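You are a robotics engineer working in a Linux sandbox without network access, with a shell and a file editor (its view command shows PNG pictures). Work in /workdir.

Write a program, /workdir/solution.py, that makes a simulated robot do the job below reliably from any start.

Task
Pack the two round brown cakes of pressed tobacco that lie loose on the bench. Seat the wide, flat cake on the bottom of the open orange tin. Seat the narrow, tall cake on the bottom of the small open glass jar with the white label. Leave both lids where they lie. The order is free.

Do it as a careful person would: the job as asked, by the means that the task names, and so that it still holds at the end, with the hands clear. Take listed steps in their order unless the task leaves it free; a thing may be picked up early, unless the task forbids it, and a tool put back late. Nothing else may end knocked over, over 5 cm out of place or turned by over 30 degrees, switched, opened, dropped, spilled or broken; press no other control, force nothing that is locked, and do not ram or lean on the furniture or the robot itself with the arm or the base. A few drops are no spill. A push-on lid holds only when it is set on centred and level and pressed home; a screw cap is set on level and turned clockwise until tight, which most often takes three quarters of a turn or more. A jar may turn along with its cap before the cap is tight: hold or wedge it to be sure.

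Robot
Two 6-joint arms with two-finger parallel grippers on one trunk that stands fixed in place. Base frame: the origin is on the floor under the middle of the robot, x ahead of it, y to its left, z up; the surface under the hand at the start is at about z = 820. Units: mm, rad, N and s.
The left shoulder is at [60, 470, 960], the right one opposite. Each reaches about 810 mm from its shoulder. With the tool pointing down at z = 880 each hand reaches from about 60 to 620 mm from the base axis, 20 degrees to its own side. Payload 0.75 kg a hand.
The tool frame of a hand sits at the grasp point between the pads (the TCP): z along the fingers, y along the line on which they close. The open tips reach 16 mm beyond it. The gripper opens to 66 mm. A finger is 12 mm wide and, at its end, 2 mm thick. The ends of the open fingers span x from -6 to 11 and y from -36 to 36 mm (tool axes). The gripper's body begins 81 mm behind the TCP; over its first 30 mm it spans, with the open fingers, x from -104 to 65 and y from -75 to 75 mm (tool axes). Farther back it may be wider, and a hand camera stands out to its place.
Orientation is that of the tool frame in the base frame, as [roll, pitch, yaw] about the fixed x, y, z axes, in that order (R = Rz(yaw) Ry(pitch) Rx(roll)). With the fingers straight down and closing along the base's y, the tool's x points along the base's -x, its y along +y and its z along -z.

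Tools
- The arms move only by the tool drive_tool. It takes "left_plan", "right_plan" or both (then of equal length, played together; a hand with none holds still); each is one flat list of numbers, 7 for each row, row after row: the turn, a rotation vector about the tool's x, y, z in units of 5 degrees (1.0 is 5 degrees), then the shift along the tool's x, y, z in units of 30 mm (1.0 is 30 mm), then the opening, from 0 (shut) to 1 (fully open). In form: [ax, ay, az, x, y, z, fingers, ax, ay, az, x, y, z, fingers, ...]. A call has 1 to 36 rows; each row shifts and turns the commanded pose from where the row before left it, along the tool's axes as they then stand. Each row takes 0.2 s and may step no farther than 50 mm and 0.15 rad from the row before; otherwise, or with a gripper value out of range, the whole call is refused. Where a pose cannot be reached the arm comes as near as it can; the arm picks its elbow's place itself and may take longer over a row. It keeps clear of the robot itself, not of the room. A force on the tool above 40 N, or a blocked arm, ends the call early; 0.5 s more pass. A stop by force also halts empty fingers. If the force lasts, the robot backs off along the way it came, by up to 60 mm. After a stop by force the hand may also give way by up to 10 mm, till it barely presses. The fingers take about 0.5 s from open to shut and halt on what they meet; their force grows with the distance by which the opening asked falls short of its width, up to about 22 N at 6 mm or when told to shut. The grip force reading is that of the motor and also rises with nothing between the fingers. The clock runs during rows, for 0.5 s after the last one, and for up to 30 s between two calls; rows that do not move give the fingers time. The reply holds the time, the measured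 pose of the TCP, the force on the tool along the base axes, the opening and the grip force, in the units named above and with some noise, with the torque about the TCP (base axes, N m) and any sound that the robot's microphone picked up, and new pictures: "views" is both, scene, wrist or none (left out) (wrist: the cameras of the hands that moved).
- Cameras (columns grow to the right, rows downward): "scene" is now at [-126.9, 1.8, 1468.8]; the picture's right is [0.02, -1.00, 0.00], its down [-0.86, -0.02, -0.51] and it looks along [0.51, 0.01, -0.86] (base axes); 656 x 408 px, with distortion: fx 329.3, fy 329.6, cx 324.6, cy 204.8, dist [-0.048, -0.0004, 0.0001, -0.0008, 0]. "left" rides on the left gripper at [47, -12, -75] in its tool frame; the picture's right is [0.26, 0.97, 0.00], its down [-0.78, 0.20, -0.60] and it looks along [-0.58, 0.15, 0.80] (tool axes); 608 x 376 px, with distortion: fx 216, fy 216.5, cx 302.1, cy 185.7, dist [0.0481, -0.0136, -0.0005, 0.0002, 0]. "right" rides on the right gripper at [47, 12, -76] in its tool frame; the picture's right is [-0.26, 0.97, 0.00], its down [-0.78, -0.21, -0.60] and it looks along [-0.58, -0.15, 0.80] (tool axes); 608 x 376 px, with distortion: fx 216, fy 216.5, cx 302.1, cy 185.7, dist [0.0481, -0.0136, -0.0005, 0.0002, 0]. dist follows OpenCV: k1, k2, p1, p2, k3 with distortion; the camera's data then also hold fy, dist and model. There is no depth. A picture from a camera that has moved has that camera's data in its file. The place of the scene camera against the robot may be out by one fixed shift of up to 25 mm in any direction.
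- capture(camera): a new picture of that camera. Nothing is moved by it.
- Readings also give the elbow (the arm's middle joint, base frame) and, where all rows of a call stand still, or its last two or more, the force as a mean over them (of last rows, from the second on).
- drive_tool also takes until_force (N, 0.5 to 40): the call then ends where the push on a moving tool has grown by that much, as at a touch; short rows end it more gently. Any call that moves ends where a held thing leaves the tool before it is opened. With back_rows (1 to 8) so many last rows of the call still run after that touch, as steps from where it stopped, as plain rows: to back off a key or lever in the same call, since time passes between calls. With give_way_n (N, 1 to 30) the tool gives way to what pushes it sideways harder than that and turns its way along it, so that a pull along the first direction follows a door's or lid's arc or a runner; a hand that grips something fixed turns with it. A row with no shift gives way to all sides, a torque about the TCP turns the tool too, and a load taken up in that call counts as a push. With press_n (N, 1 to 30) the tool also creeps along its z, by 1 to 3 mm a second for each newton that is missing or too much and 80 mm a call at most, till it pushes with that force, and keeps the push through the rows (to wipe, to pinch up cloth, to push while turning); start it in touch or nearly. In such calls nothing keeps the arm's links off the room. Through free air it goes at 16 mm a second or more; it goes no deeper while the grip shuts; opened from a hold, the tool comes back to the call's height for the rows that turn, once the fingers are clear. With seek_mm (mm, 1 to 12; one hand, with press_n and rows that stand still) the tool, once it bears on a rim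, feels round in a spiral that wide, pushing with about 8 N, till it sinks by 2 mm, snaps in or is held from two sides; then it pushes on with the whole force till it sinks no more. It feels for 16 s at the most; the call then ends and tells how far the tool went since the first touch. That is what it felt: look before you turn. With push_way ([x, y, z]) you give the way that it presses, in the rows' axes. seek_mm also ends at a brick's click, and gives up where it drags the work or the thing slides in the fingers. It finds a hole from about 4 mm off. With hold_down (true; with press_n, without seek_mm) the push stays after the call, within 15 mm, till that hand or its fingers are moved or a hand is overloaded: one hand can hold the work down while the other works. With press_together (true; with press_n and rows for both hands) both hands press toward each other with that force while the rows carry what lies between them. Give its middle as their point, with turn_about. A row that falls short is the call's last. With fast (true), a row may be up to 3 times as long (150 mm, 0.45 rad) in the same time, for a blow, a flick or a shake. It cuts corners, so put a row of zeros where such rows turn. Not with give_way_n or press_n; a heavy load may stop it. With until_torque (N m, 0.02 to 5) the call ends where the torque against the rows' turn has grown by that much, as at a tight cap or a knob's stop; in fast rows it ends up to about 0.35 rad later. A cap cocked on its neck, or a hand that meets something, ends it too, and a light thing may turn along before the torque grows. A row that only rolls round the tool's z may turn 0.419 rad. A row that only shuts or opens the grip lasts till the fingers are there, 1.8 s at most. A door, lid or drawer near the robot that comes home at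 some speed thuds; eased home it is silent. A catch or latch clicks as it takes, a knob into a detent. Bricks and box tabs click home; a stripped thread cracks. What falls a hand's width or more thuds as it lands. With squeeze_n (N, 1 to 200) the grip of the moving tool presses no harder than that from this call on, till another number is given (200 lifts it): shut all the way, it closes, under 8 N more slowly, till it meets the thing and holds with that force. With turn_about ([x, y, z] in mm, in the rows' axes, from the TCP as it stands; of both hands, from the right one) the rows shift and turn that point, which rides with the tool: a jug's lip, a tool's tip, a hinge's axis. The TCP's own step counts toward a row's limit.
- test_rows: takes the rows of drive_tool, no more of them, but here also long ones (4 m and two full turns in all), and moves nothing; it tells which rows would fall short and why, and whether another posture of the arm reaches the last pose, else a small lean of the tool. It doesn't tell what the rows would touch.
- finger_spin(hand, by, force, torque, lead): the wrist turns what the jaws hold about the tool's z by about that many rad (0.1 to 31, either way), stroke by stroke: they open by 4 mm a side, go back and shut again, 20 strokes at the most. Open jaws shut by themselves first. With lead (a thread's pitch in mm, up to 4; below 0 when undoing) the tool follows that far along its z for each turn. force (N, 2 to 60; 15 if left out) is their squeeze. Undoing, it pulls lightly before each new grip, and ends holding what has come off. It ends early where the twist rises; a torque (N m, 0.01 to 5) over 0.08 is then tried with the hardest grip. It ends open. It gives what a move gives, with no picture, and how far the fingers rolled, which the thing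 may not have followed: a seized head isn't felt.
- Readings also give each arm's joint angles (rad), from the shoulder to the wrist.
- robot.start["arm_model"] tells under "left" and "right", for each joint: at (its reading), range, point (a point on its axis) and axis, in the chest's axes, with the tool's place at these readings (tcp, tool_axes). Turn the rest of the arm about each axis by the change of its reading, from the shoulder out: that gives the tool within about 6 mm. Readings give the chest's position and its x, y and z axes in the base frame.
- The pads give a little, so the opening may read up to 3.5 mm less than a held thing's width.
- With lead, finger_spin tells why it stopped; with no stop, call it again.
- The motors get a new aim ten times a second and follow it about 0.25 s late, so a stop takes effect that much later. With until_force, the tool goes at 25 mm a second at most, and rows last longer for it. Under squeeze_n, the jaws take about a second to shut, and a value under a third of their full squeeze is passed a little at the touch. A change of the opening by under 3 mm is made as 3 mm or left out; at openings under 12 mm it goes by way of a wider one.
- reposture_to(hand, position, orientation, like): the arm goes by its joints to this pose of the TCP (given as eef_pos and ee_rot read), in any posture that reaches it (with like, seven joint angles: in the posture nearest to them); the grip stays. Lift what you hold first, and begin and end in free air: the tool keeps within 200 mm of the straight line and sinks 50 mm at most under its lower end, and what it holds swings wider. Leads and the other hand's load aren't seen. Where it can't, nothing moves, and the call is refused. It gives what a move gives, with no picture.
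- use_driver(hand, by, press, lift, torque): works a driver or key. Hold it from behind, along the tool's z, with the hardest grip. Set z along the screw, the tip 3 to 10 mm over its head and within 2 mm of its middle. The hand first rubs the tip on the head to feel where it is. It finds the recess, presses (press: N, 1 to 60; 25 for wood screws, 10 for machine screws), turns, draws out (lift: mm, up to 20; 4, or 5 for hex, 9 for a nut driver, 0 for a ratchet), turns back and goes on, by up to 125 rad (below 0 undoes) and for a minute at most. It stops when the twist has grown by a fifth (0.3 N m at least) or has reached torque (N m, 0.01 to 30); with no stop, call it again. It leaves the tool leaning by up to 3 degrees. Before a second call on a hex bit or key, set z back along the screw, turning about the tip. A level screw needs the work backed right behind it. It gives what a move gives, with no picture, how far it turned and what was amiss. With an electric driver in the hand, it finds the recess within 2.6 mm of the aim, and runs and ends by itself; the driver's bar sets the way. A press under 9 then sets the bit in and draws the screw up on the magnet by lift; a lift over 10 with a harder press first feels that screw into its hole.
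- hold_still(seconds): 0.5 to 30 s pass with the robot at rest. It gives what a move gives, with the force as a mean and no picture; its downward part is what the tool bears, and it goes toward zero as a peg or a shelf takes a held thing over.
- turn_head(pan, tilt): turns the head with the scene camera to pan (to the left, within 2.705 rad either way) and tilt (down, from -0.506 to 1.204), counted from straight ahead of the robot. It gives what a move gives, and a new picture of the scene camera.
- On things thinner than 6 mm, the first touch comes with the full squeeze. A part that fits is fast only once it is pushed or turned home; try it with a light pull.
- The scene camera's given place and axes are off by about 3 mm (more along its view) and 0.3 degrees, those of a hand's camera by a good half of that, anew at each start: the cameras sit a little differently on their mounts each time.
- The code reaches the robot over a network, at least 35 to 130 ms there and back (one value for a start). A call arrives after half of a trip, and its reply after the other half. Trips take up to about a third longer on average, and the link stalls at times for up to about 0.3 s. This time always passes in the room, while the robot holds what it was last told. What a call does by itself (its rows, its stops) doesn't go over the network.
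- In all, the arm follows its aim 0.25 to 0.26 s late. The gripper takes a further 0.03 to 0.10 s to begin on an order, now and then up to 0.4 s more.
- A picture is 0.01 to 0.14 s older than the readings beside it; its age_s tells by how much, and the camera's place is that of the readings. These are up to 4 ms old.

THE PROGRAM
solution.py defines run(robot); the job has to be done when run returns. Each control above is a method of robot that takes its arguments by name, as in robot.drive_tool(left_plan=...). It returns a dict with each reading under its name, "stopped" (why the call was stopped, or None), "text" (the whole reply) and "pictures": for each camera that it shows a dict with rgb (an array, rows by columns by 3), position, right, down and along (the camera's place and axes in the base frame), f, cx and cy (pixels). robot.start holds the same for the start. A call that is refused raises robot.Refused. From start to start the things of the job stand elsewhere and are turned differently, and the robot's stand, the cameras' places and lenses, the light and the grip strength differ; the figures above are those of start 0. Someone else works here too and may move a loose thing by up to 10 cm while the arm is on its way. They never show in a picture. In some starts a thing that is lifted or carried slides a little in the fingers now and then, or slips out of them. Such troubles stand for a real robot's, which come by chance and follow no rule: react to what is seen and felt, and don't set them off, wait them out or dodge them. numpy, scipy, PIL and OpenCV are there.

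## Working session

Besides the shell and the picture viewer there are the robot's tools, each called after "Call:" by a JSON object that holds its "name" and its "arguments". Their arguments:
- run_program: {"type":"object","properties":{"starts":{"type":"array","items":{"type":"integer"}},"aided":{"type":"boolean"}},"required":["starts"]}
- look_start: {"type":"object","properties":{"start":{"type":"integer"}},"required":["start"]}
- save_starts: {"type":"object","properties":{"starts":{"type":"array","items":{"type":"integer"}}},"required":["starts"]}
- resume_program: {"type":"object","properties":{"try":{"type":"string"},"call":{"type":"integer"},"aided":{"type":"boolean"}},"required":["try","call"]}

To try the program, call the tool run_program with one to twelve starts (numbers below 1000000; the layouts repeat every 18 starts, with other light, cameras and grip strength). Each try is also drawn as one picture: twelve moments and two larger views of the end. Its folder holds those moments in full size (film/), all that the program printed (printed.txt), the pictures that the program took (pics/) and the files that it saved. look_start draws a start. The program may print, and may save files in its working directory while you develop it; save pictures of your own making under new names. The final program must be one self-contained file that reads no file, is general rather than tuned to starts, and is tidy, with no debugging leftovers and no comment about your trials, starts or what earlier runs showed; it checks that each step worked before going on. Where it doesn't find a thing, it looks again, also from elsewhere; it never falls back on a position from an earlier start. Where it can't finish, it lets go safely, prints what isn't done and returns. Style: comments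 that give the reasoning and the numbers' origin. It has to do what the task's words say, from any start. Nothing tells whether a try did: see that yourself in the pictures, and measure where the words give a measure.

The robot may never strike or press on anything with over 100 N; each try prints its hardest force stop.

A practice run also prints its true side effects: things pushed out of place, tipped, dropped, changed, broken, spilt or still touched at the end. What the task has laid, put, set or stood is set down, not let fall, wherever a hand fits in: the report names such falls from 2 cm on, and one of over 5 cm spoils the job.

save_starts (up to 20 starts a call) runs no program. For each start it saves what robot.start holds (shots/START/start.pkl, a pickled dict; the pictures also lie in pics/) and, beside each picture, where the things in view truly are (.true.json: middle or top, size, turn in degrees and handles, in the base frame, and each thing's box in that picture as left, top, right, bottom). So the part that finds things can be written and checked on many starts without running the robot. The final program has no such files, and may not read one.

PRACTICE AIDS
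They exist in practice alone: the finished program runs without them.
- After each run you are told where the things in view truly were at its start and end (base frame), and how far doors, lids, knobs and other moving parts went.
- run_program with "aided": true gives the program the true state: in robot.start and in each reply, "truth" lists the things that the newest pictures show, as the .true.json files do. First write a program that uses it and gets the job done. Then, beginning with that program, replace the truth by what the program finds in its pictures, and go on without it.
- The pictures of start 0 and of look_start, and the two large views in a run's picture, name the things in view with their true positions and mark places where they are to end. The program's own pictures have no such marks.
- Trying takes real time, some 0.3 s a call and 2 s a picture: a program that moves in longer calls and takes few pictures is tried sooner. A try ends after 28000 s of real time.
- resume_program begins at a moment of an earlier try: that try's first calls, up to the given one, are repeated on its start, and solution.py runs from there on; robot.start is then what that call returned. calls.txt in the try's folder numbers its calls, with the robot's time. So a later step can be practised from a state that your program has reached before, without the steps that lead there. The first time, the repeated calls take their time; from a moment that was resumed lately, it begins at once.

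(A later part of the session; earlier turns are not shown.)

View /tmp/b.png

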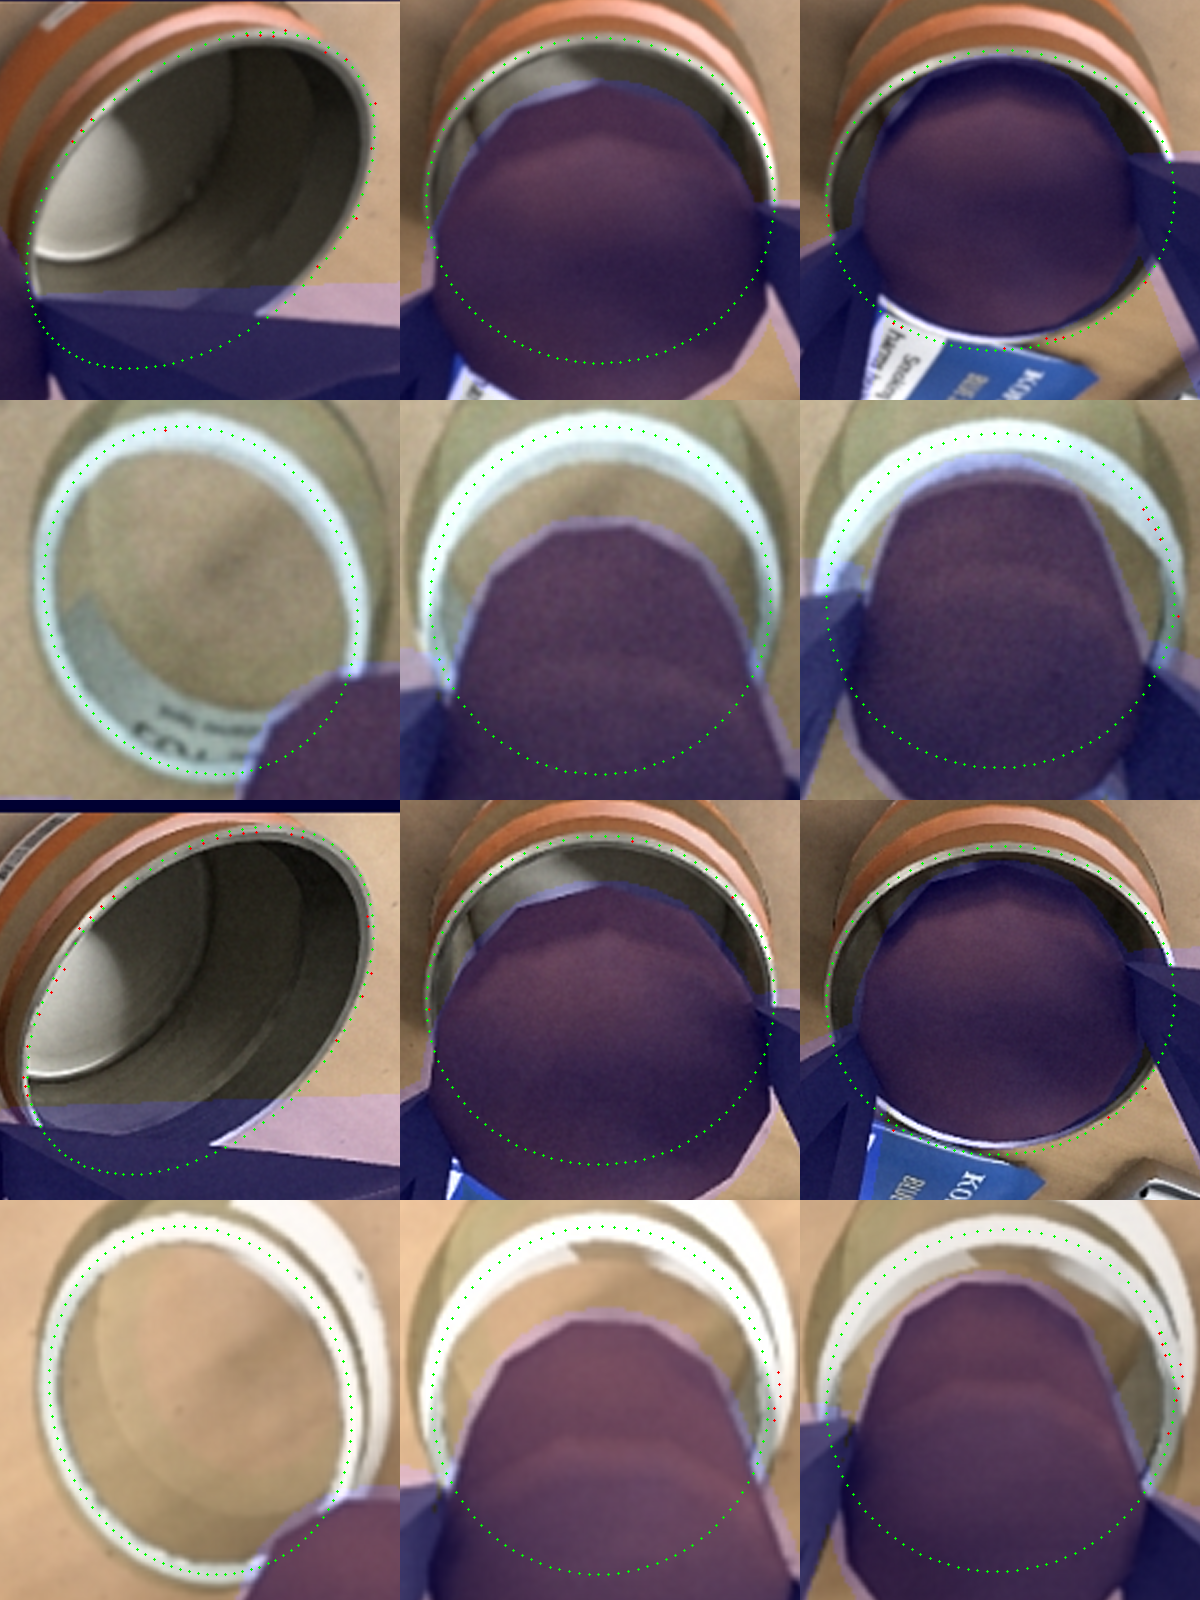

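```bash
cd /workdir && ls -la . dev runs && cat dev/p1_vision.py
```

```text
.:
total 56
drwxr-xr-x  7 agent agent  4096 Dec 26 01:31 .
drwxr-xr-x 22 root  root   4096 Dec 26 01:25 ..
drwxr-xr-x  2 agent agent  4096 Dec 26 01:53 dev
drwxr-xr-x  2 agent agent  4096 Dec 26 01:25 pics
drwxr-xr-x  9 agent agent  4096 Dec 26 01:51 runs
drwxr-xr-x 20 agent agent  4096 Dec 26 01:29 shots
-rw-r--r--  1 agent agent 24811 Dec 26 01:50 solution.py
drwxr-xr-x  3 agent agent  4096 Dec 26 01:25 start0

dev:
total 116
drwxr-xr-x 2 agent agent  4096 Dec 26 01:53 .
drwxr-xr-x 7 agent agent  4096 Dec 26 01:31 ..
-rw-r--r-- 1 agent agent   147 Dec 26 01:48 build.sh
-rw-r--r-- 1 agent agent   905 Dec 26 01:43 draw.py
-rw-r--r-- 1 agent agent  2342 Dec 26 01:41 exp2.py
-rw-r--r-- 1 agent agent 15316 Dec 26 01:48 p1_vision.py
-rw-r--r-- 1 agent agent  4692 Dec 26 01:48 p2_arm.py
-rw-r--r-- 1 agent agent  4284 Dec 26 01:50 p3_job.py
-rw-r--r-- 1 agent agent   421 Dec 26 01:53 replay.py
-rw-r--r-- 1 agent agent   973 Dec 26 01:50 show.py
-rw-r--r-- 1 agent agent 24292 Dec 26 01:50 sol.py
-rw-r--r-- 1 agent agent   684 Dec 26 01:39 t1.py
-rw-r--r-- 1 agent agent  1553 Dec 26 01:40 t2.py
-rw-r--r-- 1 agent agent  1295 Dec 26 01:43 t3.py
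-rw-r--r-- 1 agent agent  2249 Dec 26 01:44 t4.py
-rw-r--r-- 1 agent agent   611 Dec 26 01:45 t5.py
-rw-r--r-- 1 agent agent  2244 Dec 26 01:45 t6.py
-rw-r--r-- 1 agent agent  2140 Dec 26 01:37 util.py
-rw-r--r-- 1 agent agent   519 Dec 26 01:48 wrap.py

runs:
total 36
drwxr-xr-x 9 agent agent 4096 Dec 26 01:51 .
drwxr-xr-x 7 agent agent 4096 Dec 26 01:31 ..
drwxr-xr-x 4 agent agent 4096 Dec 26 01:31 002_start0
drwxr-xr-x 4 agent agent 4096 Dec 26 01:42 003_start0
drwxr-xr-x 4 agent agent 4096 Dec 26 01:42 003_start3
drwxr-xr-x 4 agent agent 4096 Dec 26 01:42 003_start5
drwxr-xr-x 4 agent agent 4096 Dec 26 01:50 004_start0
drwxr-xr-x 4 agent agent 4096 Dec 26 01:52 005_start0
drwxr-xr-x 4 agent agent 4096 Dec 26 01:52 005_start5
from collections import namedtuple

import cv2
import numpy as np
from scipy.spatial.transform import Rotation

BENCH = 820.0                       # height of the bench top
UP = np.array([0.0, 0.0, 1.0])
AREA = (190.0, 600.0, -520.0, 540.0)  # x and y span of the bench within reach

Cake = namedtuple("Cake", "name radius height")
Vessel = namedtuple("Vessel", "name inner outer band rim neck bore orange")
FLAT = Cake("flat cake", 29.1, 24.0)
TALL = Cake("tall cake", 18.45, 45.0)
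TIN = Vessel("tin", 38.3, 40.3, 0.5, 903.0, 0.0, 38.3, True)
JAR = Vessel("jar", 24.6, 27.6, 3.0, 894.0, 14.0, 23.0, False)

Sighting = namedtuple("Sighting", "centre axis quality seen")


def unit(v):
    return v / np.linalg.norm(v, axis=-1, keepdims=True)


def turn(vector):
    return Rotation.from_rotvec(vector).as_matrix()


def across(axis):
    """Two unit vectors square to the axis and to each other."""
    a = unit(np.cross(axis, [1.0, 0, 0] if abs(axis[0]) < 0.8 else [0, 1.0, 0]))
    return a, np.cross(axis, a)


def circle(centre, axis, radius, count=72):
    a, b = across(axis)
    angle = np.linspace(0, 2 * np.pi, count, endpoint=False)[:, None]
    return centre + radius * (np.cos(angle) * a + np.sin(angle) * b)


def ramp(value, low, high):
    return np.clip((value - low) / (high - low), 0, 1)


class View:
    """A picture with its camera's pose, and its colours relative to the bench's."""

    def __init__(self, picture, position=None, axes=None, fingers=()):
        self.rgb = picture["rgb"].astype(np.float32)
        self.size = self.rgb.shape[:2]
        self.focal = np.array([picture["f"], picture.get("fy", picture["f"])])
        self.middle = np.array([picture["cx"], picture["cy"]])
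        self.dist = np.array(picture.get("dist", np.zeros(5)), float)
        self.position = np.array(picture["position"], float) if position is None else position
        self.axes = camera_axes(picture) if axes is None else axes
        self.free = np.ones(self.size, np.float32)
        for finger in fingers:
            self.hide(finger)
        self.rate_colours()

    def project(self, points):
        local = (points - self.position) @ self.axes
        depth = np.maximum(local[..., 2], 1.0)
        x, y = local[..., 0] / depth, local[..., 1] / depth
        k1, k2, p1, p2, k3 = self.dist
        r2 = np.minimum(x * x + y * y, 3.2)   # the lens model holds only within the picture
        gain = 1 + r2 * (k1 + r2 * (k2 + r2 * k3))
        bent = np.stack([x * gain + 2 * p1 * x * y + p2 * (r2 + 2 * x * x),
                         y * gain + 2 * p2 * x * y + p1 * (r2 + 2 * y * y)], -1)
        return bent * self.focal + self.middle

    def on_level(self, pixel, z):
        """The point at height z that a pixel shows."""
        matrix = np.array([[self.focal[0], 0, self.middle[0]], [0, self.focal[1], self.middle[1]], [0, 0, 1]])
        flat = cv2.undistortPoints(np.array(pixel, float).reshape(1, 1, 2), matrix, self.dist).ravel()
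        ray = self.axes @ np.append(flat, 1.0)
        return self.position + ray * (z - self.position[2]) / min(ray[2], -1e-3)

    def sample(self, image, pixels):
        grid = pixels.astype(np.float32).reshape(pixels.shape[0], -1, 2)
        values = cv2.remap(image, grid[..., 0], grid[..., 1], cv2.INTER_LINEAR)
        return values.reshape(pixels.shape[:-1] + image.shape[2:])

    def cover(self, points):
        """Mask of the pixels that the convex body with these corners covers."""
        mask = np.zeros(self.size, np.uint8)
        pixels = np.clip(self.project(points), -3000, 3000)
        cv2.fillConvexPoly(mask, cv2.convexHull(np.round(pixels * 8).astype(np.int32)), 1, shift=3)
        return mask > 0

    def hide(self, points):
        self.free[self.cover(points)] = 0

    def rate_colours(self):
        """Light and colour cast vary, so colours are taken as ratios to the bench's wood."""
        soft = cv2.GaussianBlur(self.rgb, (0, 0), 0.8) + 4   # +4 calms the grain in dark places
        pixels = self.project(level_grid(AREA, BENCH, 6.0))
        colours = self.sample(soft, pixels)[self.sample(self.free, pixels) > 0.99]
        wood = colours[(colours[:, 0] > 1.2 * colours[:, 2]) & (colours[:, 0] < 1.45 * colours[:, 1])
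                       & (colours[:, 0] > colours[:, 1]) & (colours[:, 0] > 60)]
        ratio = np.log(soft / np.median(wood if len(wood) > 20 else soft.reshape(-1, 3), axis=0))
        red = ratio[..., 0] - ratio[..., 1]
        self.brown = (ramp(red, 0.06, 0.16) * ramp(ratio[..., 0], -0.05, -0.2)
                      * ramp(red, 0.6, 0.5)).astype(np.float32)
        self.orange = (ramp(red, 0.2, 0.3) * ramp(ratio[..., 0], -0.7, -0.4)).astype(np.float32)
        self.wood = ((np.abs(red) < 0.09) & (np.abs(ratio[..., 2] - ratio[..., 0]) < 0.2)).astype(np.float32)
        self.blue = (self.rgb[..., 2] / np.median(soft[..., 2] / np.exp(ratio[..., 2]))).astype(np.float32)


def camera_axes(picture):
    u, _, v = np.linalg.svd(np.array([picture["right"], picture["down"], picture["along"]], float).T)
    return u @ v


def level_grid(area, z, step):
    x, y = np.meshgrid(np.arange(area[0], area[1], step), np.arange(area[2], area[3], step), indexing="ij")
    return np.stack([x, y, np.full(x.shape, z)], -1)


def cake_corners(cake, centre, axis, margin=0.0):
    half = axis * (cake.height / 2 - 1.2 + margin)
    return np.vstack([circle(centre + half, axis, cake.radius + margin),
                      circle(centre - half, axis, cake.radius + margin)])


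def peak(score, offsets):
    """Place (to a fraction of a step) and height of each row's highest value."""
    best = np.clip(np.argmax(score, 1), 1, score.shape[1] - 2)
    rows = np.arange(len(score))
    before, top, after = score[rows, best - 1], score[rows, best], score[rows, best + 1]
    fine = np.clip(0.5 * (before - after) / np.minimum(before - 2 * top + after, -1e-9), -1, 1)
    return offsets[best] + fine * (offsets[1] - offsets[0]), top


def cake_edges(view, cake, centre, axis, reach):
    """Points of the cake's expected outline, and how far out from each the picture has it."""
    corners = cake_corners(cake, centre, axis)
    hull = cv2.convexHull(view.project(corners).astype(np.float32), returnPoints=False).ravel()
    loop = corners[np.append(hull, hull[0])]
    way = np.append(0, np.cumsum(np.linalg.norm(np.diff(view.project(loop), axis=0), axis=1)))
    points = np.stack([np.interp(np.linspace(0, way[-1], 96, endpoint=False), way, c) for c in loop.T], 1)
    pixels = view.project(points)
    along = np.roll(pixels, -1, 0) - np.roll(pixels, 1, 0)
    normals = unit(np.stack([along[:, 1], -along[:, 0]], 1))
    normals *= np.sign(np.sum(normals * (pixels - pixels.mean(0))))
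    offsets = np.arange(-reach, reach + 0.1, 0.5)

    def at(image, extra):
        return view.sample(image, pixels[:, None] + normals[:, None] * (offsets + extra)[:, None])

    step = np.linalg.norm(at(view.rgb, 0.9) - at(view.rgb, -0.9), axis=-1)
    shift, height = peak(step * at(view.brown, -3.0) * (1 - at(view.brown, 2.5)), offsets)
    seen = view.sample(view.free, pixels[:, None] + normals[:, None] * np.array([-2.0, 3.0])[:, None]).min(1) > 0.99
    return points, normals, shift, ramp(height, 4, 16) * seen, seen


def rim_edges(view, vessel, centre, axis, reach):
    """Points of the pale lip's expected middle line, and how far out from each the picture has it."""
    def ring(radius, depth):
        return view.project(circle(centre - axis * depth, axis, radius, 96))

    points = circle(centre - axis * vessel.band / 2, axis, (vessel.inner + vessel.outer) / 2, 96)
    pixels = view.project(points)
    along = np.roll(pixels, -1, 0) - np.roll(pixels, 1, 0)
    normals = unit(np.stack([along[:, 1], -along[:, 0]], 1))
    normals *= np.sign(np.sum(normals * (pixels - pixels.mean(0))))
    inner, outer = ([np.sum((ring(radius, depth) - pixels) * normals, 1) for depth in (0, vessel.band)]
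                    for radius in (vessel.inner, vessel.outer))
    inner, outer = np.minimum(np.min(inner, 0), -1.0), np.maximum(np.max(outer, 0), 1.0)
    offsets = np.arange(-reach, reach + 0.1, 0.5)

    def at(image, extra):
        return view.sample(image, pixels[:, None] + normals[:, None] * (offsets + extra[:, None])[..., None])

    rise = at(view.blue, inner + 1) - at(view.blue, inner - 1)
    fall = at(view.blue, outer - 1) - at(view.blue, outer + 1)
    shift, height = peak(np.sqrt(np.maximum(rise, 0) * np.maximum(fall, 0)), offsets)
    ends = np.stack([inner - 2, outer + 2], 1)
    seen = view.sample(view.free, pixels[:, None] + normals[:, None] * ends[..., None]).min(1) > 0.99
    return points, normals, shift, ramp(height, 0.04, 0.16) * seen, seen


def fit(view, edges, thing, centre, axis, reach, z_slack, tilt_slack=0.0):
    """Move a thing's model till its outline lies on the picture's edges.

    reach is the first search width in pixels. z_slack (mm) and tilt_slack (rad) say how far
    height and axis may be off the guess; they hold the fit where the outline says little.
    """
    z_guess, axis_guess = centre[2], axis
    tilt = np.zeros(2)
    a, b = across(axis)
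    stiffness = np.array([0, 0, 1 / z_slack] + [1 / max(tilt_slack, 1e-6)] * 2) ** 2
    for width in np.maximum(reach * np.array([1, 0.7, 0.5, 0.3, 0, 0, 0]), 2.0):
        points, normals, shift, weight, seen = edges(view, thing, centre, axis, width)
        pixels = view.project(points)
        moves = list(np.eye(3) * 0.1) + [0.001 * np.cross(w, points - centre) for w in (a, b)]
        slope = np.stack([np.sum((view.project(points + m) - pixels) * normals, 1) for m in moves], 1)
        slope /= [0.1, 0.1, 0.1, 0.001, 0.001]
        off_guess = np.r_[0, 0, centre[2] - z_guess, tilt]
        change = np.zeros(5)
        for scale in np.maximum(width * np.array([1, 0.5, 0.25, 0.25]), 0.6):
            trust = weight / (1 + ((shift - slope @ change) / scale) ** 2) ** 2
            change = np.linalg.solve((slope.T * trust) @ slope + np.diag(stiffness + 1e-3),
                                     (slope.T * trust) @ shift - stiffness * off_guess)
        centre, tilt = centre + change[:3], tilt + change[3:]
        axis = turn(a * tilt[0] + b * tilt[1]) @ axis_guess
    agree = (weight > 0.3) & (np.abs(shift - slope @ change) < 1.2)
    return Sighting(centre, axis, agree.sum() / max(seen.sum(), 1), seen.mean())


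def overlap(view, cake, sighting):
    """Share that the cake's model and the brown pixels round it have in common."""
    free = view.free > 0
    model = view.cover(cake_corners(cake, sighting.centre, sighting.axis)) & free
    brown = (view.brown > 0.5) & free & view.cover(cake_corners(cake, sighting.centre, sighting.axis, 10.0))
    return (model & brown).sum() / max((model | brown).sum(), 1)


def find_cakes(view, cake, z_slack):
    """All brown patches that have this cake's outline, best first."""
    mask = cv2.morphologyEx(((view.brown > 0.5) * view.free).astype(np.uint8), cv2.MORPH_OPEN, np.ones((3, 3)))
    _, _, stats, middles = cv2.connectedComponentsWithStats(mask)
    found = []
    for area, middle in zip(stats[1:, cv2.CC_STAT_AREA], middles[1:]):
        centre = view.on_level(middle, BENCH + cake.height / 2)
        if not (AREA[0] < centre[0] < AREA[1] and AREA[2] < centre[1] < AREA[3]):
            continue
        expected = view.cover(cake_corners(cake, centre, UP)).sum()
        if not 0.4 * expected < area < 1.6 * expected:
            continue
        sighting = fit(view, cake_edges, cake, centre, UP, 0.25 * np.sqrt(expected), z_slack)
        found.append((overlap(view, cake, sighting), sighting))
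    return sorted(found, key=lambda f: -f[0])


def find_vessels(view, vessel, z_slack, area=AREA):
    """All pale rings of this vessel's size, best first."""
    step = 1.5
    grid = level_grid(area, vessel.rim, step)
    pixels = view.project(grid)
    from_above = cv2.GaussianBlur(view.sample(view.blue, pixels), (0, 0), 0.6)
    ridges = cv2.morphologyEx(from_above, cv2.MORPH_TOPHAT, cv2.getStructuringElement(cv2.MORPH_ELLIPSE, (7, 7)))
    ridges = (ramp(ridges, 0.05, 0.3) * view.sample(view.free, pixels)).astype(np.float32)
    distance = step * np.hypot(*np.mgrid[-38:39, -38:39])
    spread = z_slack / (view.position[2] - vessel.rim)
    score = np.zeros_like(ridges)
    for scale in (1 - spread, 1, 1 + spread):
        off = np.abs(distance - scale * (vessel.inner + vessel.outer) / 2)
        on, beside = off < 1.6, (off > 4) & (off < 8)
        score = np.maximum(score, cv2.filter2D(ridges, -1, on / on.sum() - beside / beside.sum(),
                                               borderType=cv2.BORDER_CONSTANT))
    found = []
    for _ in range(4):
        i, j = np.unravel_index(np.argmax(score), score.shape)
        strength = score[i, j]
        if strength < 0.12:
            break
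        score[max(i - 8, 0):i + 9, max(j - 8, 0):j + 9] = 0
        reach = 5.0 * view.focal[0] / np.linalg.norm(grid[i, j] - view.position)
        sighting = fit(view, rim_edges, vessel, grid[i, j], UP, reach, z_slack)
        found.append((strength, sighting, orange_share(view, vessel, sighting.centre)))
    return found


def orange_share(view, vessel, mouth):
    """Share of orange on the wall below a mouth."""
    wall = view.cover(np.vstack([circle(mouth - UP * depth, UP, vessel.outer + 5) for depth in (15, 80)]))
    wall &= ~view.cover(circle(mouth, UP, vessel.outer)) & (view.free > 0)
    return float(view.orange[wall].mean()) if wall.any() else 0.0


def finger_bodies(opening):
    """Corners (tool frame) of two wedges that hold the fingers with a small margin."""
    section = ((18.0, -3.2, 8.4, 3.0), (-50.0, -15.0, 27.0, 34.0))
    return [np.array([[x, side * (opening / 2 + y), z] for z, far, near, thick in section
                      for x in (far, near) for y in (-0.5, thick)]) for side in (-1, 1)]


def finger_edges(view, opening, centre, _axis, reach):
    """Points on the fingertips' expected outline (tool frame), and how far out the picture has it."""
    points, normals = [], []
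    for side in (-1, 1):
        near = centre + [7.6, side * (opening / 2 + 0.5), 17.2]
        far = near - [10.0, 0, 0]
        lines = ((near, far - near, np.linspace(0.2, 0.8, 10)),
                 (near + [0, side * 2.25, 0], np.array([0.21, side * 0.41, -1]), np.linspace(3, 25, 12)),
                 (far, np.array([-0.18, 0, -1]), np.linspace(3, 25, 12)))
        inside = view.project(centre + [2.6, side * (opening / 2 + 3), 0])
        for start, way, steps in lines:
            line = start + steps[:, None] * way
            pixels = view.project(line)
            along = unit(view.project(line + 0.1 * way) - pixels)
            normal = np.stack([along[:, 1], -along[:, 0]], 1)
            points.append(line)
            normals.append(normal * np.sign(np.sum(normal * (pixels - inside))))
    points, normals = np.vstack(points), np.vstack(normals)
    pixels, grey = view.project(points), view.rgb.mean(-1)
    offsets = np.arange(-reach, reach + 0.1, 0.5)

    def at(extra):
        return view.sample(grey, pixels[:, None] + normals[:, None] * (offsets + extra)[:, None])

    shift, height = peak((at(0.9) - at(-0.9)) * ramp(at(-2.5), 95, 75), offsets)
    return points, normals, shift, ramp(height, 10, 30), np.ones(len(points), bool)
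```

```bash
cd /workdir && cat dev/p2_arm.py && cat dev/p3_job.py && cat dev/wrap.py && cat dev/build.sh
```

```text
TIP = np.array([2.6, 0.0, 16.0])
OPEN = 66.0
DOWN = np.diag([-1.0, 1.0, -1.0])


class Setback(Exception):
    """A step did not work out; the job is taken up again from a fresh look."""


def about_z(angle):
    return turn(UP * angle)


def tool_axes(heading, lean):
    return about_z(heading) @ turn([0, -lean, 0]) @ DOWN


def level(vector):
    return vector * [1, 1, 0]


class Arm:
    def __init__(self, robot, side):
        self.robot, self.side = robot, side
        model = robot.start["arm_model"][side]
        joints = np.array(model["point"])
        self.shoulder = joints[1] + robot.start["chest position"]
        self.length = np.linalg.norm(joints[3] - joints[1]) + np.linalg.norm(joints[5] - joints[3])
        self.hand = np.linalg.norm(np.array(model["tcp"]) - joints[5])
        self.skew = np.eye(3)
        self.grip = OPEN
        self.read(robot.start)
        self.aim, self.aim_axes = self.position, self.read_axes
        picture = robot.start["pictures"][side]
        self.camera = self.read_axes.T @ (picture["position"] - self.position)
        self.camera_axes = self.read_axes.T @ camera_axes(picture)

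    def read(self, reply):
        self.reply = reply
        self.position = np.array(reply[self.side + "_eef_pos"], float)
        self.read_axes = Rotation.from_euler("xyz", reply[self.side + "_ee_rot"]).as_matrix()
        self.opening = reply[self.side + "_grip_width"]

    def bearing(self, point):
        return np.arctan2(point[1] - self.shoulder[1], point[0] - self.shoulder[0])

    def skew_at(self, point):
        swing = about_z(self.bearing(point))
        return swing @ self.skew @ swing.T

    @property
    def axes(self):
        return self.skew_at(self.position) @ self.read_axes

    def learn_vertical(self, seen_up, share=1.0):
        swing = about_z(self.bearing(self.position))
        self.skew = turn(swing.T @ np.cross(seen_up, UP) * share) @ self.skew

    def spare_reach(self, position, axes):
        return self.length - np.linalg.norm(position - self.hand * axes[:, 2] - self.shoulder)

    def send(self, aim, aim_axes, step, look=False, wait=1, **options):
        shift = aim - self.aim
        twist = Rotation.from_matrix(self.aim_axes.T @ aim_axes).as_rotvec()
        count = int(np.clip(np.ceil(max(np.linalg.norm(shift) / step, np.linalg.norm(twist) / 0.12)), 1, 36 - wait))
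        plan = []
        for i in range(count):
            axes = self.aim_axes @ turn(twist * i / count)
            plan += [*(twist / count / np.radians(5)), *(axes.T @ shift / count / 30), self.grip / OPEN]
        plan += [0, 0, 0, 0, 0, 0, self.grip / OPEN] * wait
        if look:
            options["views"] = "wrist"
        self.read(self.robot.drive_tool(**{self.side + "_plan": [float(v) for v in plan]}, **options))
        self.aim, self.aim_axes = aim, aim_axes
        if self.reply["stopped"]:
            self.aim, self.aim_axes = self.position, self.read_axes
            raise Setback(f"{self.side} arm stopped: {self.reply['stopped']}")

    def travel(self, position, axes, step=30.0, **options):
        self.send(position, self.skew_at(position).T @ axes, step, **options)

    def creep(self, position, axes, step=12.0, **options):
        sideways = about_z(self.bearing(position))[:, 1]
        lag = self.aim - self.position
        wanted = (position - self.position) @ sideways
        if abs(wanted) > 0.5:
            play = 0.003 * np.linalg.norm(level(position - self.shoulder))
            lag = lag + sideways * (np.sign(wanted) * max(play, np.sign(wanted) * lag @ sideways) - lag @ sideways)
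        aim_axes = self.skew_at(position).T @ axes @ self.read_axes.T @ self.aim_axes
        self.send(position + lag, aim_axes, step, **options)

    def set_grip(self, opening, **options):
        self.grip = float(np.clip(opening, 0, OPEN))
        self.send(self.aim, self.aim_axes, 1.0, **options)

    def picture(self):
        if self.side not in self.reply.get("pictures", {}):
            self.reply = {**self.reply, "pictures": self.robot.capture(camera=self.side)["pictures"]}
        return self.reply["pictures"][self.side]

    def view(self):
        axes = self.axes
        return View(self.picture(), self.position + axes @ self.camera, axes @ self.camera_axes,
                    [self.position + body @ axes.T for body in finger_bodies(self.opening)])

    def find_fingertips(self):
        view = View(self.picture(), self.camera, self.camera_axes)
        tips = fit(view, finger_edges, self.opening, np.zeros(3), UP, 8.0, 3.0)
        if tips.quality > 0.6 and np.linalg.norm(tips.centre) < 7:
            self.camera = self.camera - tips.centre
        return tips


DEPTH = 6.0
SQUEEZE = 6.0


def survey(robot):
    view = View(robot.capture(camera="scene")["pictures"]["scene"])
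    places = {}
    for cake in (FLAT, TALL):
        found = [s for o, s in find_cakes(view, cake, 3.0) if o > 0.55 and s.quality > 0.7]
        if found:
            places[cake] = found[0].centre
    for vessel in (TIN, JAR):
        found = [s for o, s, orange in find_vessels(view, vessel, 3.0) if s.quality > 0.6 and (orange > 0.05) == vessel.orange]
        if found:
            places[vessel] = found[0].centre
    return places


def see_cake(arm, cake, guess=None):
    view = arm.view()
    if guess is None:
        guess = [s for o, s in find_cakes(view, cake, 10.0) if o > 0.7][0].centre
    return fit(view, cake_edges, cake, guess, UP, 8.0, 20.0, 0.1)


def pack(robot, arm, cake, vessel, places):
    lean = 0.0
    heading = arm.bearing(places[cake])
    axes = tool_axes(heading, lean)
    spot = places[cake]
    arm.travel(level(spot) + UP * 990, axes, look=True)
    print('tips', arm.find_fingertips())
    s = see_cake(arm, cake)
    for clear in (70, 35, 18, 7, -DEPTH):
        print(clear, s, 'tip-top', arm.position + axes @ TIP - s.centre - UP * cake.height / 2)
        if clear > 10:
            arm.learn_vertical(s.axis)
            s = see_cake(arm, cake, arm.position + turn(np.cross(s.axis, UP)) @ (s.centre - arm.position))
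        target = s.centre + UP * (cake.height / 2 + clear) - axes @ TIP
        arm.creep(target, axes, look=True)
        print('  miss', arm.position - target, arm.reply[arm.side + '_wrist_force'])
        s = see_cake(arm, cake, s.centre)
    print(s, 'tip-top', arm.position + axes @ TIP - s.centre - UP * cake.height / 2)
    arm.set_grip(0, squeeze_n=SQUEEZE, look=True, wait=3)
    s = see_cake(arm, cake, s.centre)
    held = arm.axes.T @ (s.centre - arm.position)
    print('grip', arm.opening, arm.reply[arm.side + '_gripper_force'], held, s)
    high = vessel.rim + vessel.neck + 20 + cake.height + 16
    arm.travel(level(arm.position) + UP * high, axes, step=20, look=True)
    s = see_cake(arm, cake, arm.position + arm.axes @ held)
    held = arm.axes.T @ (s.centre - arm.position)
    print('lifted', arm.opening, arm.reply[arm.side + '_gripper_force'], held, s)
    axes = tool_axes(arm.bearing(places[vessel]), lean)
    aside = -np.sign(arm.camera[1]) * axes[:, 1] * (vessel.outer + cake.radius)
    arm.travel(level(places[vessel] + aside) + UP * (high + 15), axes, step=20, look=True)

    def look():
        s = see_cake(arm, cake, arm.position + arm.axes @ held)
        view = arm.view()
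        view.hide(cake_corners(cake, s.centre, s.axis, 1.0))
        return s, view
    s, view = look()
    m = find_vessels(view, vessel, 10.0)[0][1]
    m = fit(view, rim_edges, vessel, m.centre, UP, 4.0, 20.0, 0.02)
    print('mouth', m)
    final = (cake.height - DEPTH) + (1 if vessel is TIN else -1)
    for clear in (22, 12, 5, -final / 2, -final + 4, -final):
        held = arm.axes.T @ (s.centre - arm.position)
        target = m.centre + UP * (vessel.neck + clear + cake.height / 2) - axes @ held
        arm.creep(target, axes, look=True)
        s, view = look()
        m = fit(view, rim_edges, vessel, m.centre, UP, 8.0, 0.3)
        print(clear, 'miss', arm.position - target, arm.reply[arm.side + '_wrist_force'], 'held', held, np.degrees(s.axis[:2]), f'{s.quality:.2f} {s.seen:.2f}', 'mouth', m.centre, f'{m.quality:.2f} {m.seen:.2f}', s.centre - m.centre)
    arm.set_grip(arm.opening + 5, look=True, wait=3)
    print('released', arm.opening)
    arm.travel(level(arm.position) + UP * 990, axes, step=15, look=True)


def run(robot):
    np.set_printoptions(suppress=True, precision=2, linewidth=200)
    arms = {side: Arm(robot, side) for side in ("left", "right")}

    def park(arm):
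        spot = np.array([300.0, np.sign(arm.shoulder[1]) * 300, 1100.0])
        arm.grip = OPEN
        arm.travel(spot, tool_axes(arm.bearing(spot), 0.0))
    for arm in arms.values():
        park(arm)
    robot.turn_head(pan=0.0, tilt=0.9)
    for side, cake, vessel in (("right", FLAT, TIN), ("left", TALL, JAR)):
        places = survey(robot)
        print({k.name: v for k, v in places.items()})
        pack(robot, arms[side], cake, vessel, places)
        park(arms[side])


_run = run


class _Log:
    def __init__(self, robot):
        self._r, self.start, self.Refused, self.log = robot, robot.start, robot.Refused, [("start", {}, robot.start)]

    def __getattr__(self, name):
        f = getattr(self._r, name)

        def call(**k):
            r = f(**k)
            self.log.append((name, k, r))
            return r
        return call


def run(robot):
    import pickle
    r = _Log(robot)
    try:
        _run(r)
    finally:
        pickle.dump(r.log, open("log.pkl", "wb"))
cd /workdir; cat dev/p1_vision.py dev/p2_arm.py dev/p3_job.py > dev/sol.py; cat dev/sol.py dev/wrap.py > solution.py; python3 -c "import solution"
```

```bash
cd /workdir && cat dev/util.py dev/replay.py dev/draw.py dev/show.py dev/t1.py
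```

```text
import numpy as np, cv2, json, pickle
from scipy.spatial.transform import Rotation as Rot
def K(c): return np.array([[c['f'],0,c['cx']],[0,c['fy'],c['cy']],[0,0,1.]])
def Rc(c):
    M=np.array([c['right'],c['down'],c['along']],float).T
    u,s,v=np.linalg.svd(M); return u@v
def proj(c,P):
    P=np.atleast_2d(np.asarray(P,float))
    X=(P-np.asarray(c['position']))@Rc(c)
    return cv2.projectPoints(X,np.zeros(3),np.zeros(3),K(c),np.asarray(c['dist'],float))[0].reshape(-1,2)
def rays(c,uv):
    n=cv2.undistortPointsIter(np.asarray(uv,float).reshape(-1,1,2),K(c),np.asarray(c['dist'],float),None,None,(3,50,1e-9)).reshape(-1,2)
    return np.c_[n,np.ones(len(n))]@Rc(c).T
def onplane(c,uv,z):
    d=rays(c,uv); o=np.asarray(c['position'],float)
    return o+d*((z-o[2])/d[:,2])[:,None]
def ortho(c,cx,cy,z,half,res):
    g=np.arange(-half,half,res)+res/2
    X,Y=np.meshgrid(cx-g,cy-g,indexing='ij')
    uv=proj(c,np.c_[X.ravel(),Y.ravel(),np.full(X.size,z)]).astype(np.float32).reshape(len(g),len(g),2)
    return cv2.remap(c['rgb'],uv[...,0],uv[...,1],cv2.INTER_CUBIC)
def save(n,rgb): cv2.imwrite(n,np.ascontiguousarray(rgb[...,::-1]))
def fk(m,q):
    R=np.eye(3);t=np.zeros(3);pts=[];axs=[]
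    for j in range(7):
        a=R@np.array(m['axis'][j]);p=R@np.array(m['point'][j])+t
        pts.append(p);axs.append(a)
        if np.linalg.norm(a)<.5: continue
        Q=Rot.from_rotvec(a/np.linalg.norm(a)*(q[j]-m['at'][j])).as_matrix()
        R=Q@R;t=Q@(t-p)+p
    P=R@np.array(m['tcp'])+t
    J=np.array([np.r_[np.cross(a,P-p),a] for a,p in zip(axs,pts)]).T
    return P+[0,0,960],R@np.array(m['tool_axes']).T,J
def truth(s):
    T={}
    for c in ['scene','left','right']:
        for t in json.load(open(f'/workdir/shots/{s}/pics/000_{c}.true.json'))['things']:
            if 'centre' not in t or 'size' not in t: continue
            k={(60,24):'flat',(38,45):'tall',(92,83):'tin',(66,88):'jar',(56,15):'wlid',(87,15):'olid',(86,15):'olid'}.get((round(t['size'][0]),round(t['size'][2])))
            if k: T[k]=np.array(t['centre'][:2])
    return T
def start(s): return pickle.load(open(f'/workdir/shots/{s}/start.pkl','rb'))
import sys,pickle; sys.path.insert(0,'/workdir/dev')
from sol import *
from draw import crop,sheet
from util import save
np.set_printoptions(suppress=True,precision=2,linewidth=200)
class Fake:
    def __init__(s,L): s.start=L[0][2]
def load(d): return pickle.load(open('/workdir/runs/'+d+'/log.pkl','rb'))
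def arm_at(L,i):
    n,k,r=L[i];h='left' if 'left_plan' in k else 'right'
    a=Arm(Fake(L),h);a.read(r);return a
import numpy as np, cv2
def crop(v,edges,th,g,size=400,pad=1.35):
    P,n,sh,w,seen=edges(v,th,g.centre,g.axis,2.5)
    uv=v.project(P);c=(uv.max(0)+uv.min(0))/2;half=max(uv.max(0)-uv.min(0))/2*pad;k=size/2/half
    M=np.array([[k,0,size/2-k*c[0]],[0,k,size/2-k*c[1]]])
    im=cv2.warpAffine(v.rgb,M,(size,size),flags=cv2.INTER_CUBIC)
    fr=cv2.warpAffine(v.free,M,(size,size))
    im[...,2]+=(1-fr)*50
    im=np.clip(im,0,255).astype(np.uint8)
    for p,nn,s,ww in zip(uv,n,sh,w):
        a=(p-c)*k+size/2;b=(p+nn*s-c)*k+size/2
        cv2.circle(im,tuple(np.round(a).astype(int).tolist()),1,(0,255,0),-1)
        if ww>0.3 and abs(s)>0.6: cv2.circle(im,tuple(np.round(b).astype(int).tolist()),1,(255,0,0),-1)
    return im
def sheet(ims,cols):
    ims=list(ims)
    while len(ims)%cols: ims.append(np.zeros_like(ims[0]))
    return np.vstack([np.hstack(ims[i:i+cols]) for i in range(0,len(ims),cols)])
import sys,pickle,numpy as np,cv2
sys.path.insert(0,'/workdir/dev')
from draw import sheet
L=pickle.load(open(sys.argv[1]+'/log.pkl','rb'));ims=[]
idx=[]
for a in sys.argv[2].split(','):
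    b=a.split('-'); idx+=range(int(b[0]),int(b[-1])+1)
for i in idx:
    if i>=len(L): break
    n,k,r=L[i]
    h='left' if 'left_plan' in k else 'right' if 'right_plan' in k else None
    if h: print(i,h,r['time_s'],r[h+'_eef_pos'],r[h+'_wrist_force'],r[h+'_grip_width'],r[h+'_gripper_force'],r['stopped'],[l for l in r['text'].split('\n') if not l.startswith(('left','right','chest','head','time'))])
    for c,p in r.get('pictures',{}).items():
        im=p['rgb'][:225,150:450] if c!='scene' and len(sys.argv)<4 else p['rgb']
        im=cv2.resize(im,(400,300) if len(sys.argv)<4 else (600,372),interpolation=cv2.INTER_CUBIC).copy()
        cv2.putText(im,f'{i} {c}',(5,18),0,.6,(0,255,0),2);ims.append(im)
cv2.imwrite('/tmp/b.png',sheet(ims,3 if len(sys.argv)<4 else 2)[...,::-1])
import sys,time; sys.path.insert(0,'/workdir/dev')
from util import start,truth,save
from p1_vision import *
np.set_printoptions(suppress=True,precision=1,linewidth=200)
for s in range(18):
    S=start(s);T=truth(s);t0=time.time()
    v=View(S['pictures']['scene'])
    out=f'{s:2d} '
    for k,c in (('flat',FLAT),('tall',TALL)):
        out+=k+' '+' '.join(f'{o:.2f}/{g.quality:.2f}{g.centre[:2]-T[k]}' for o,g in find_cakes(v,c,3)[:3])+' | '
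    out+='\n     '
    for k,c in (('tin',TIN),('jar',JAR)):
        out+=k+' '+' '.join(f'{o:.2f}/{g.quality:.2f}/{oo:.2f}{(g.centre[:2]-T[k]).round()}' for o,g,oo in find_vessels(v,c,10)[:3])+' | '
    print(out,round(time.time()-t0,1))
```

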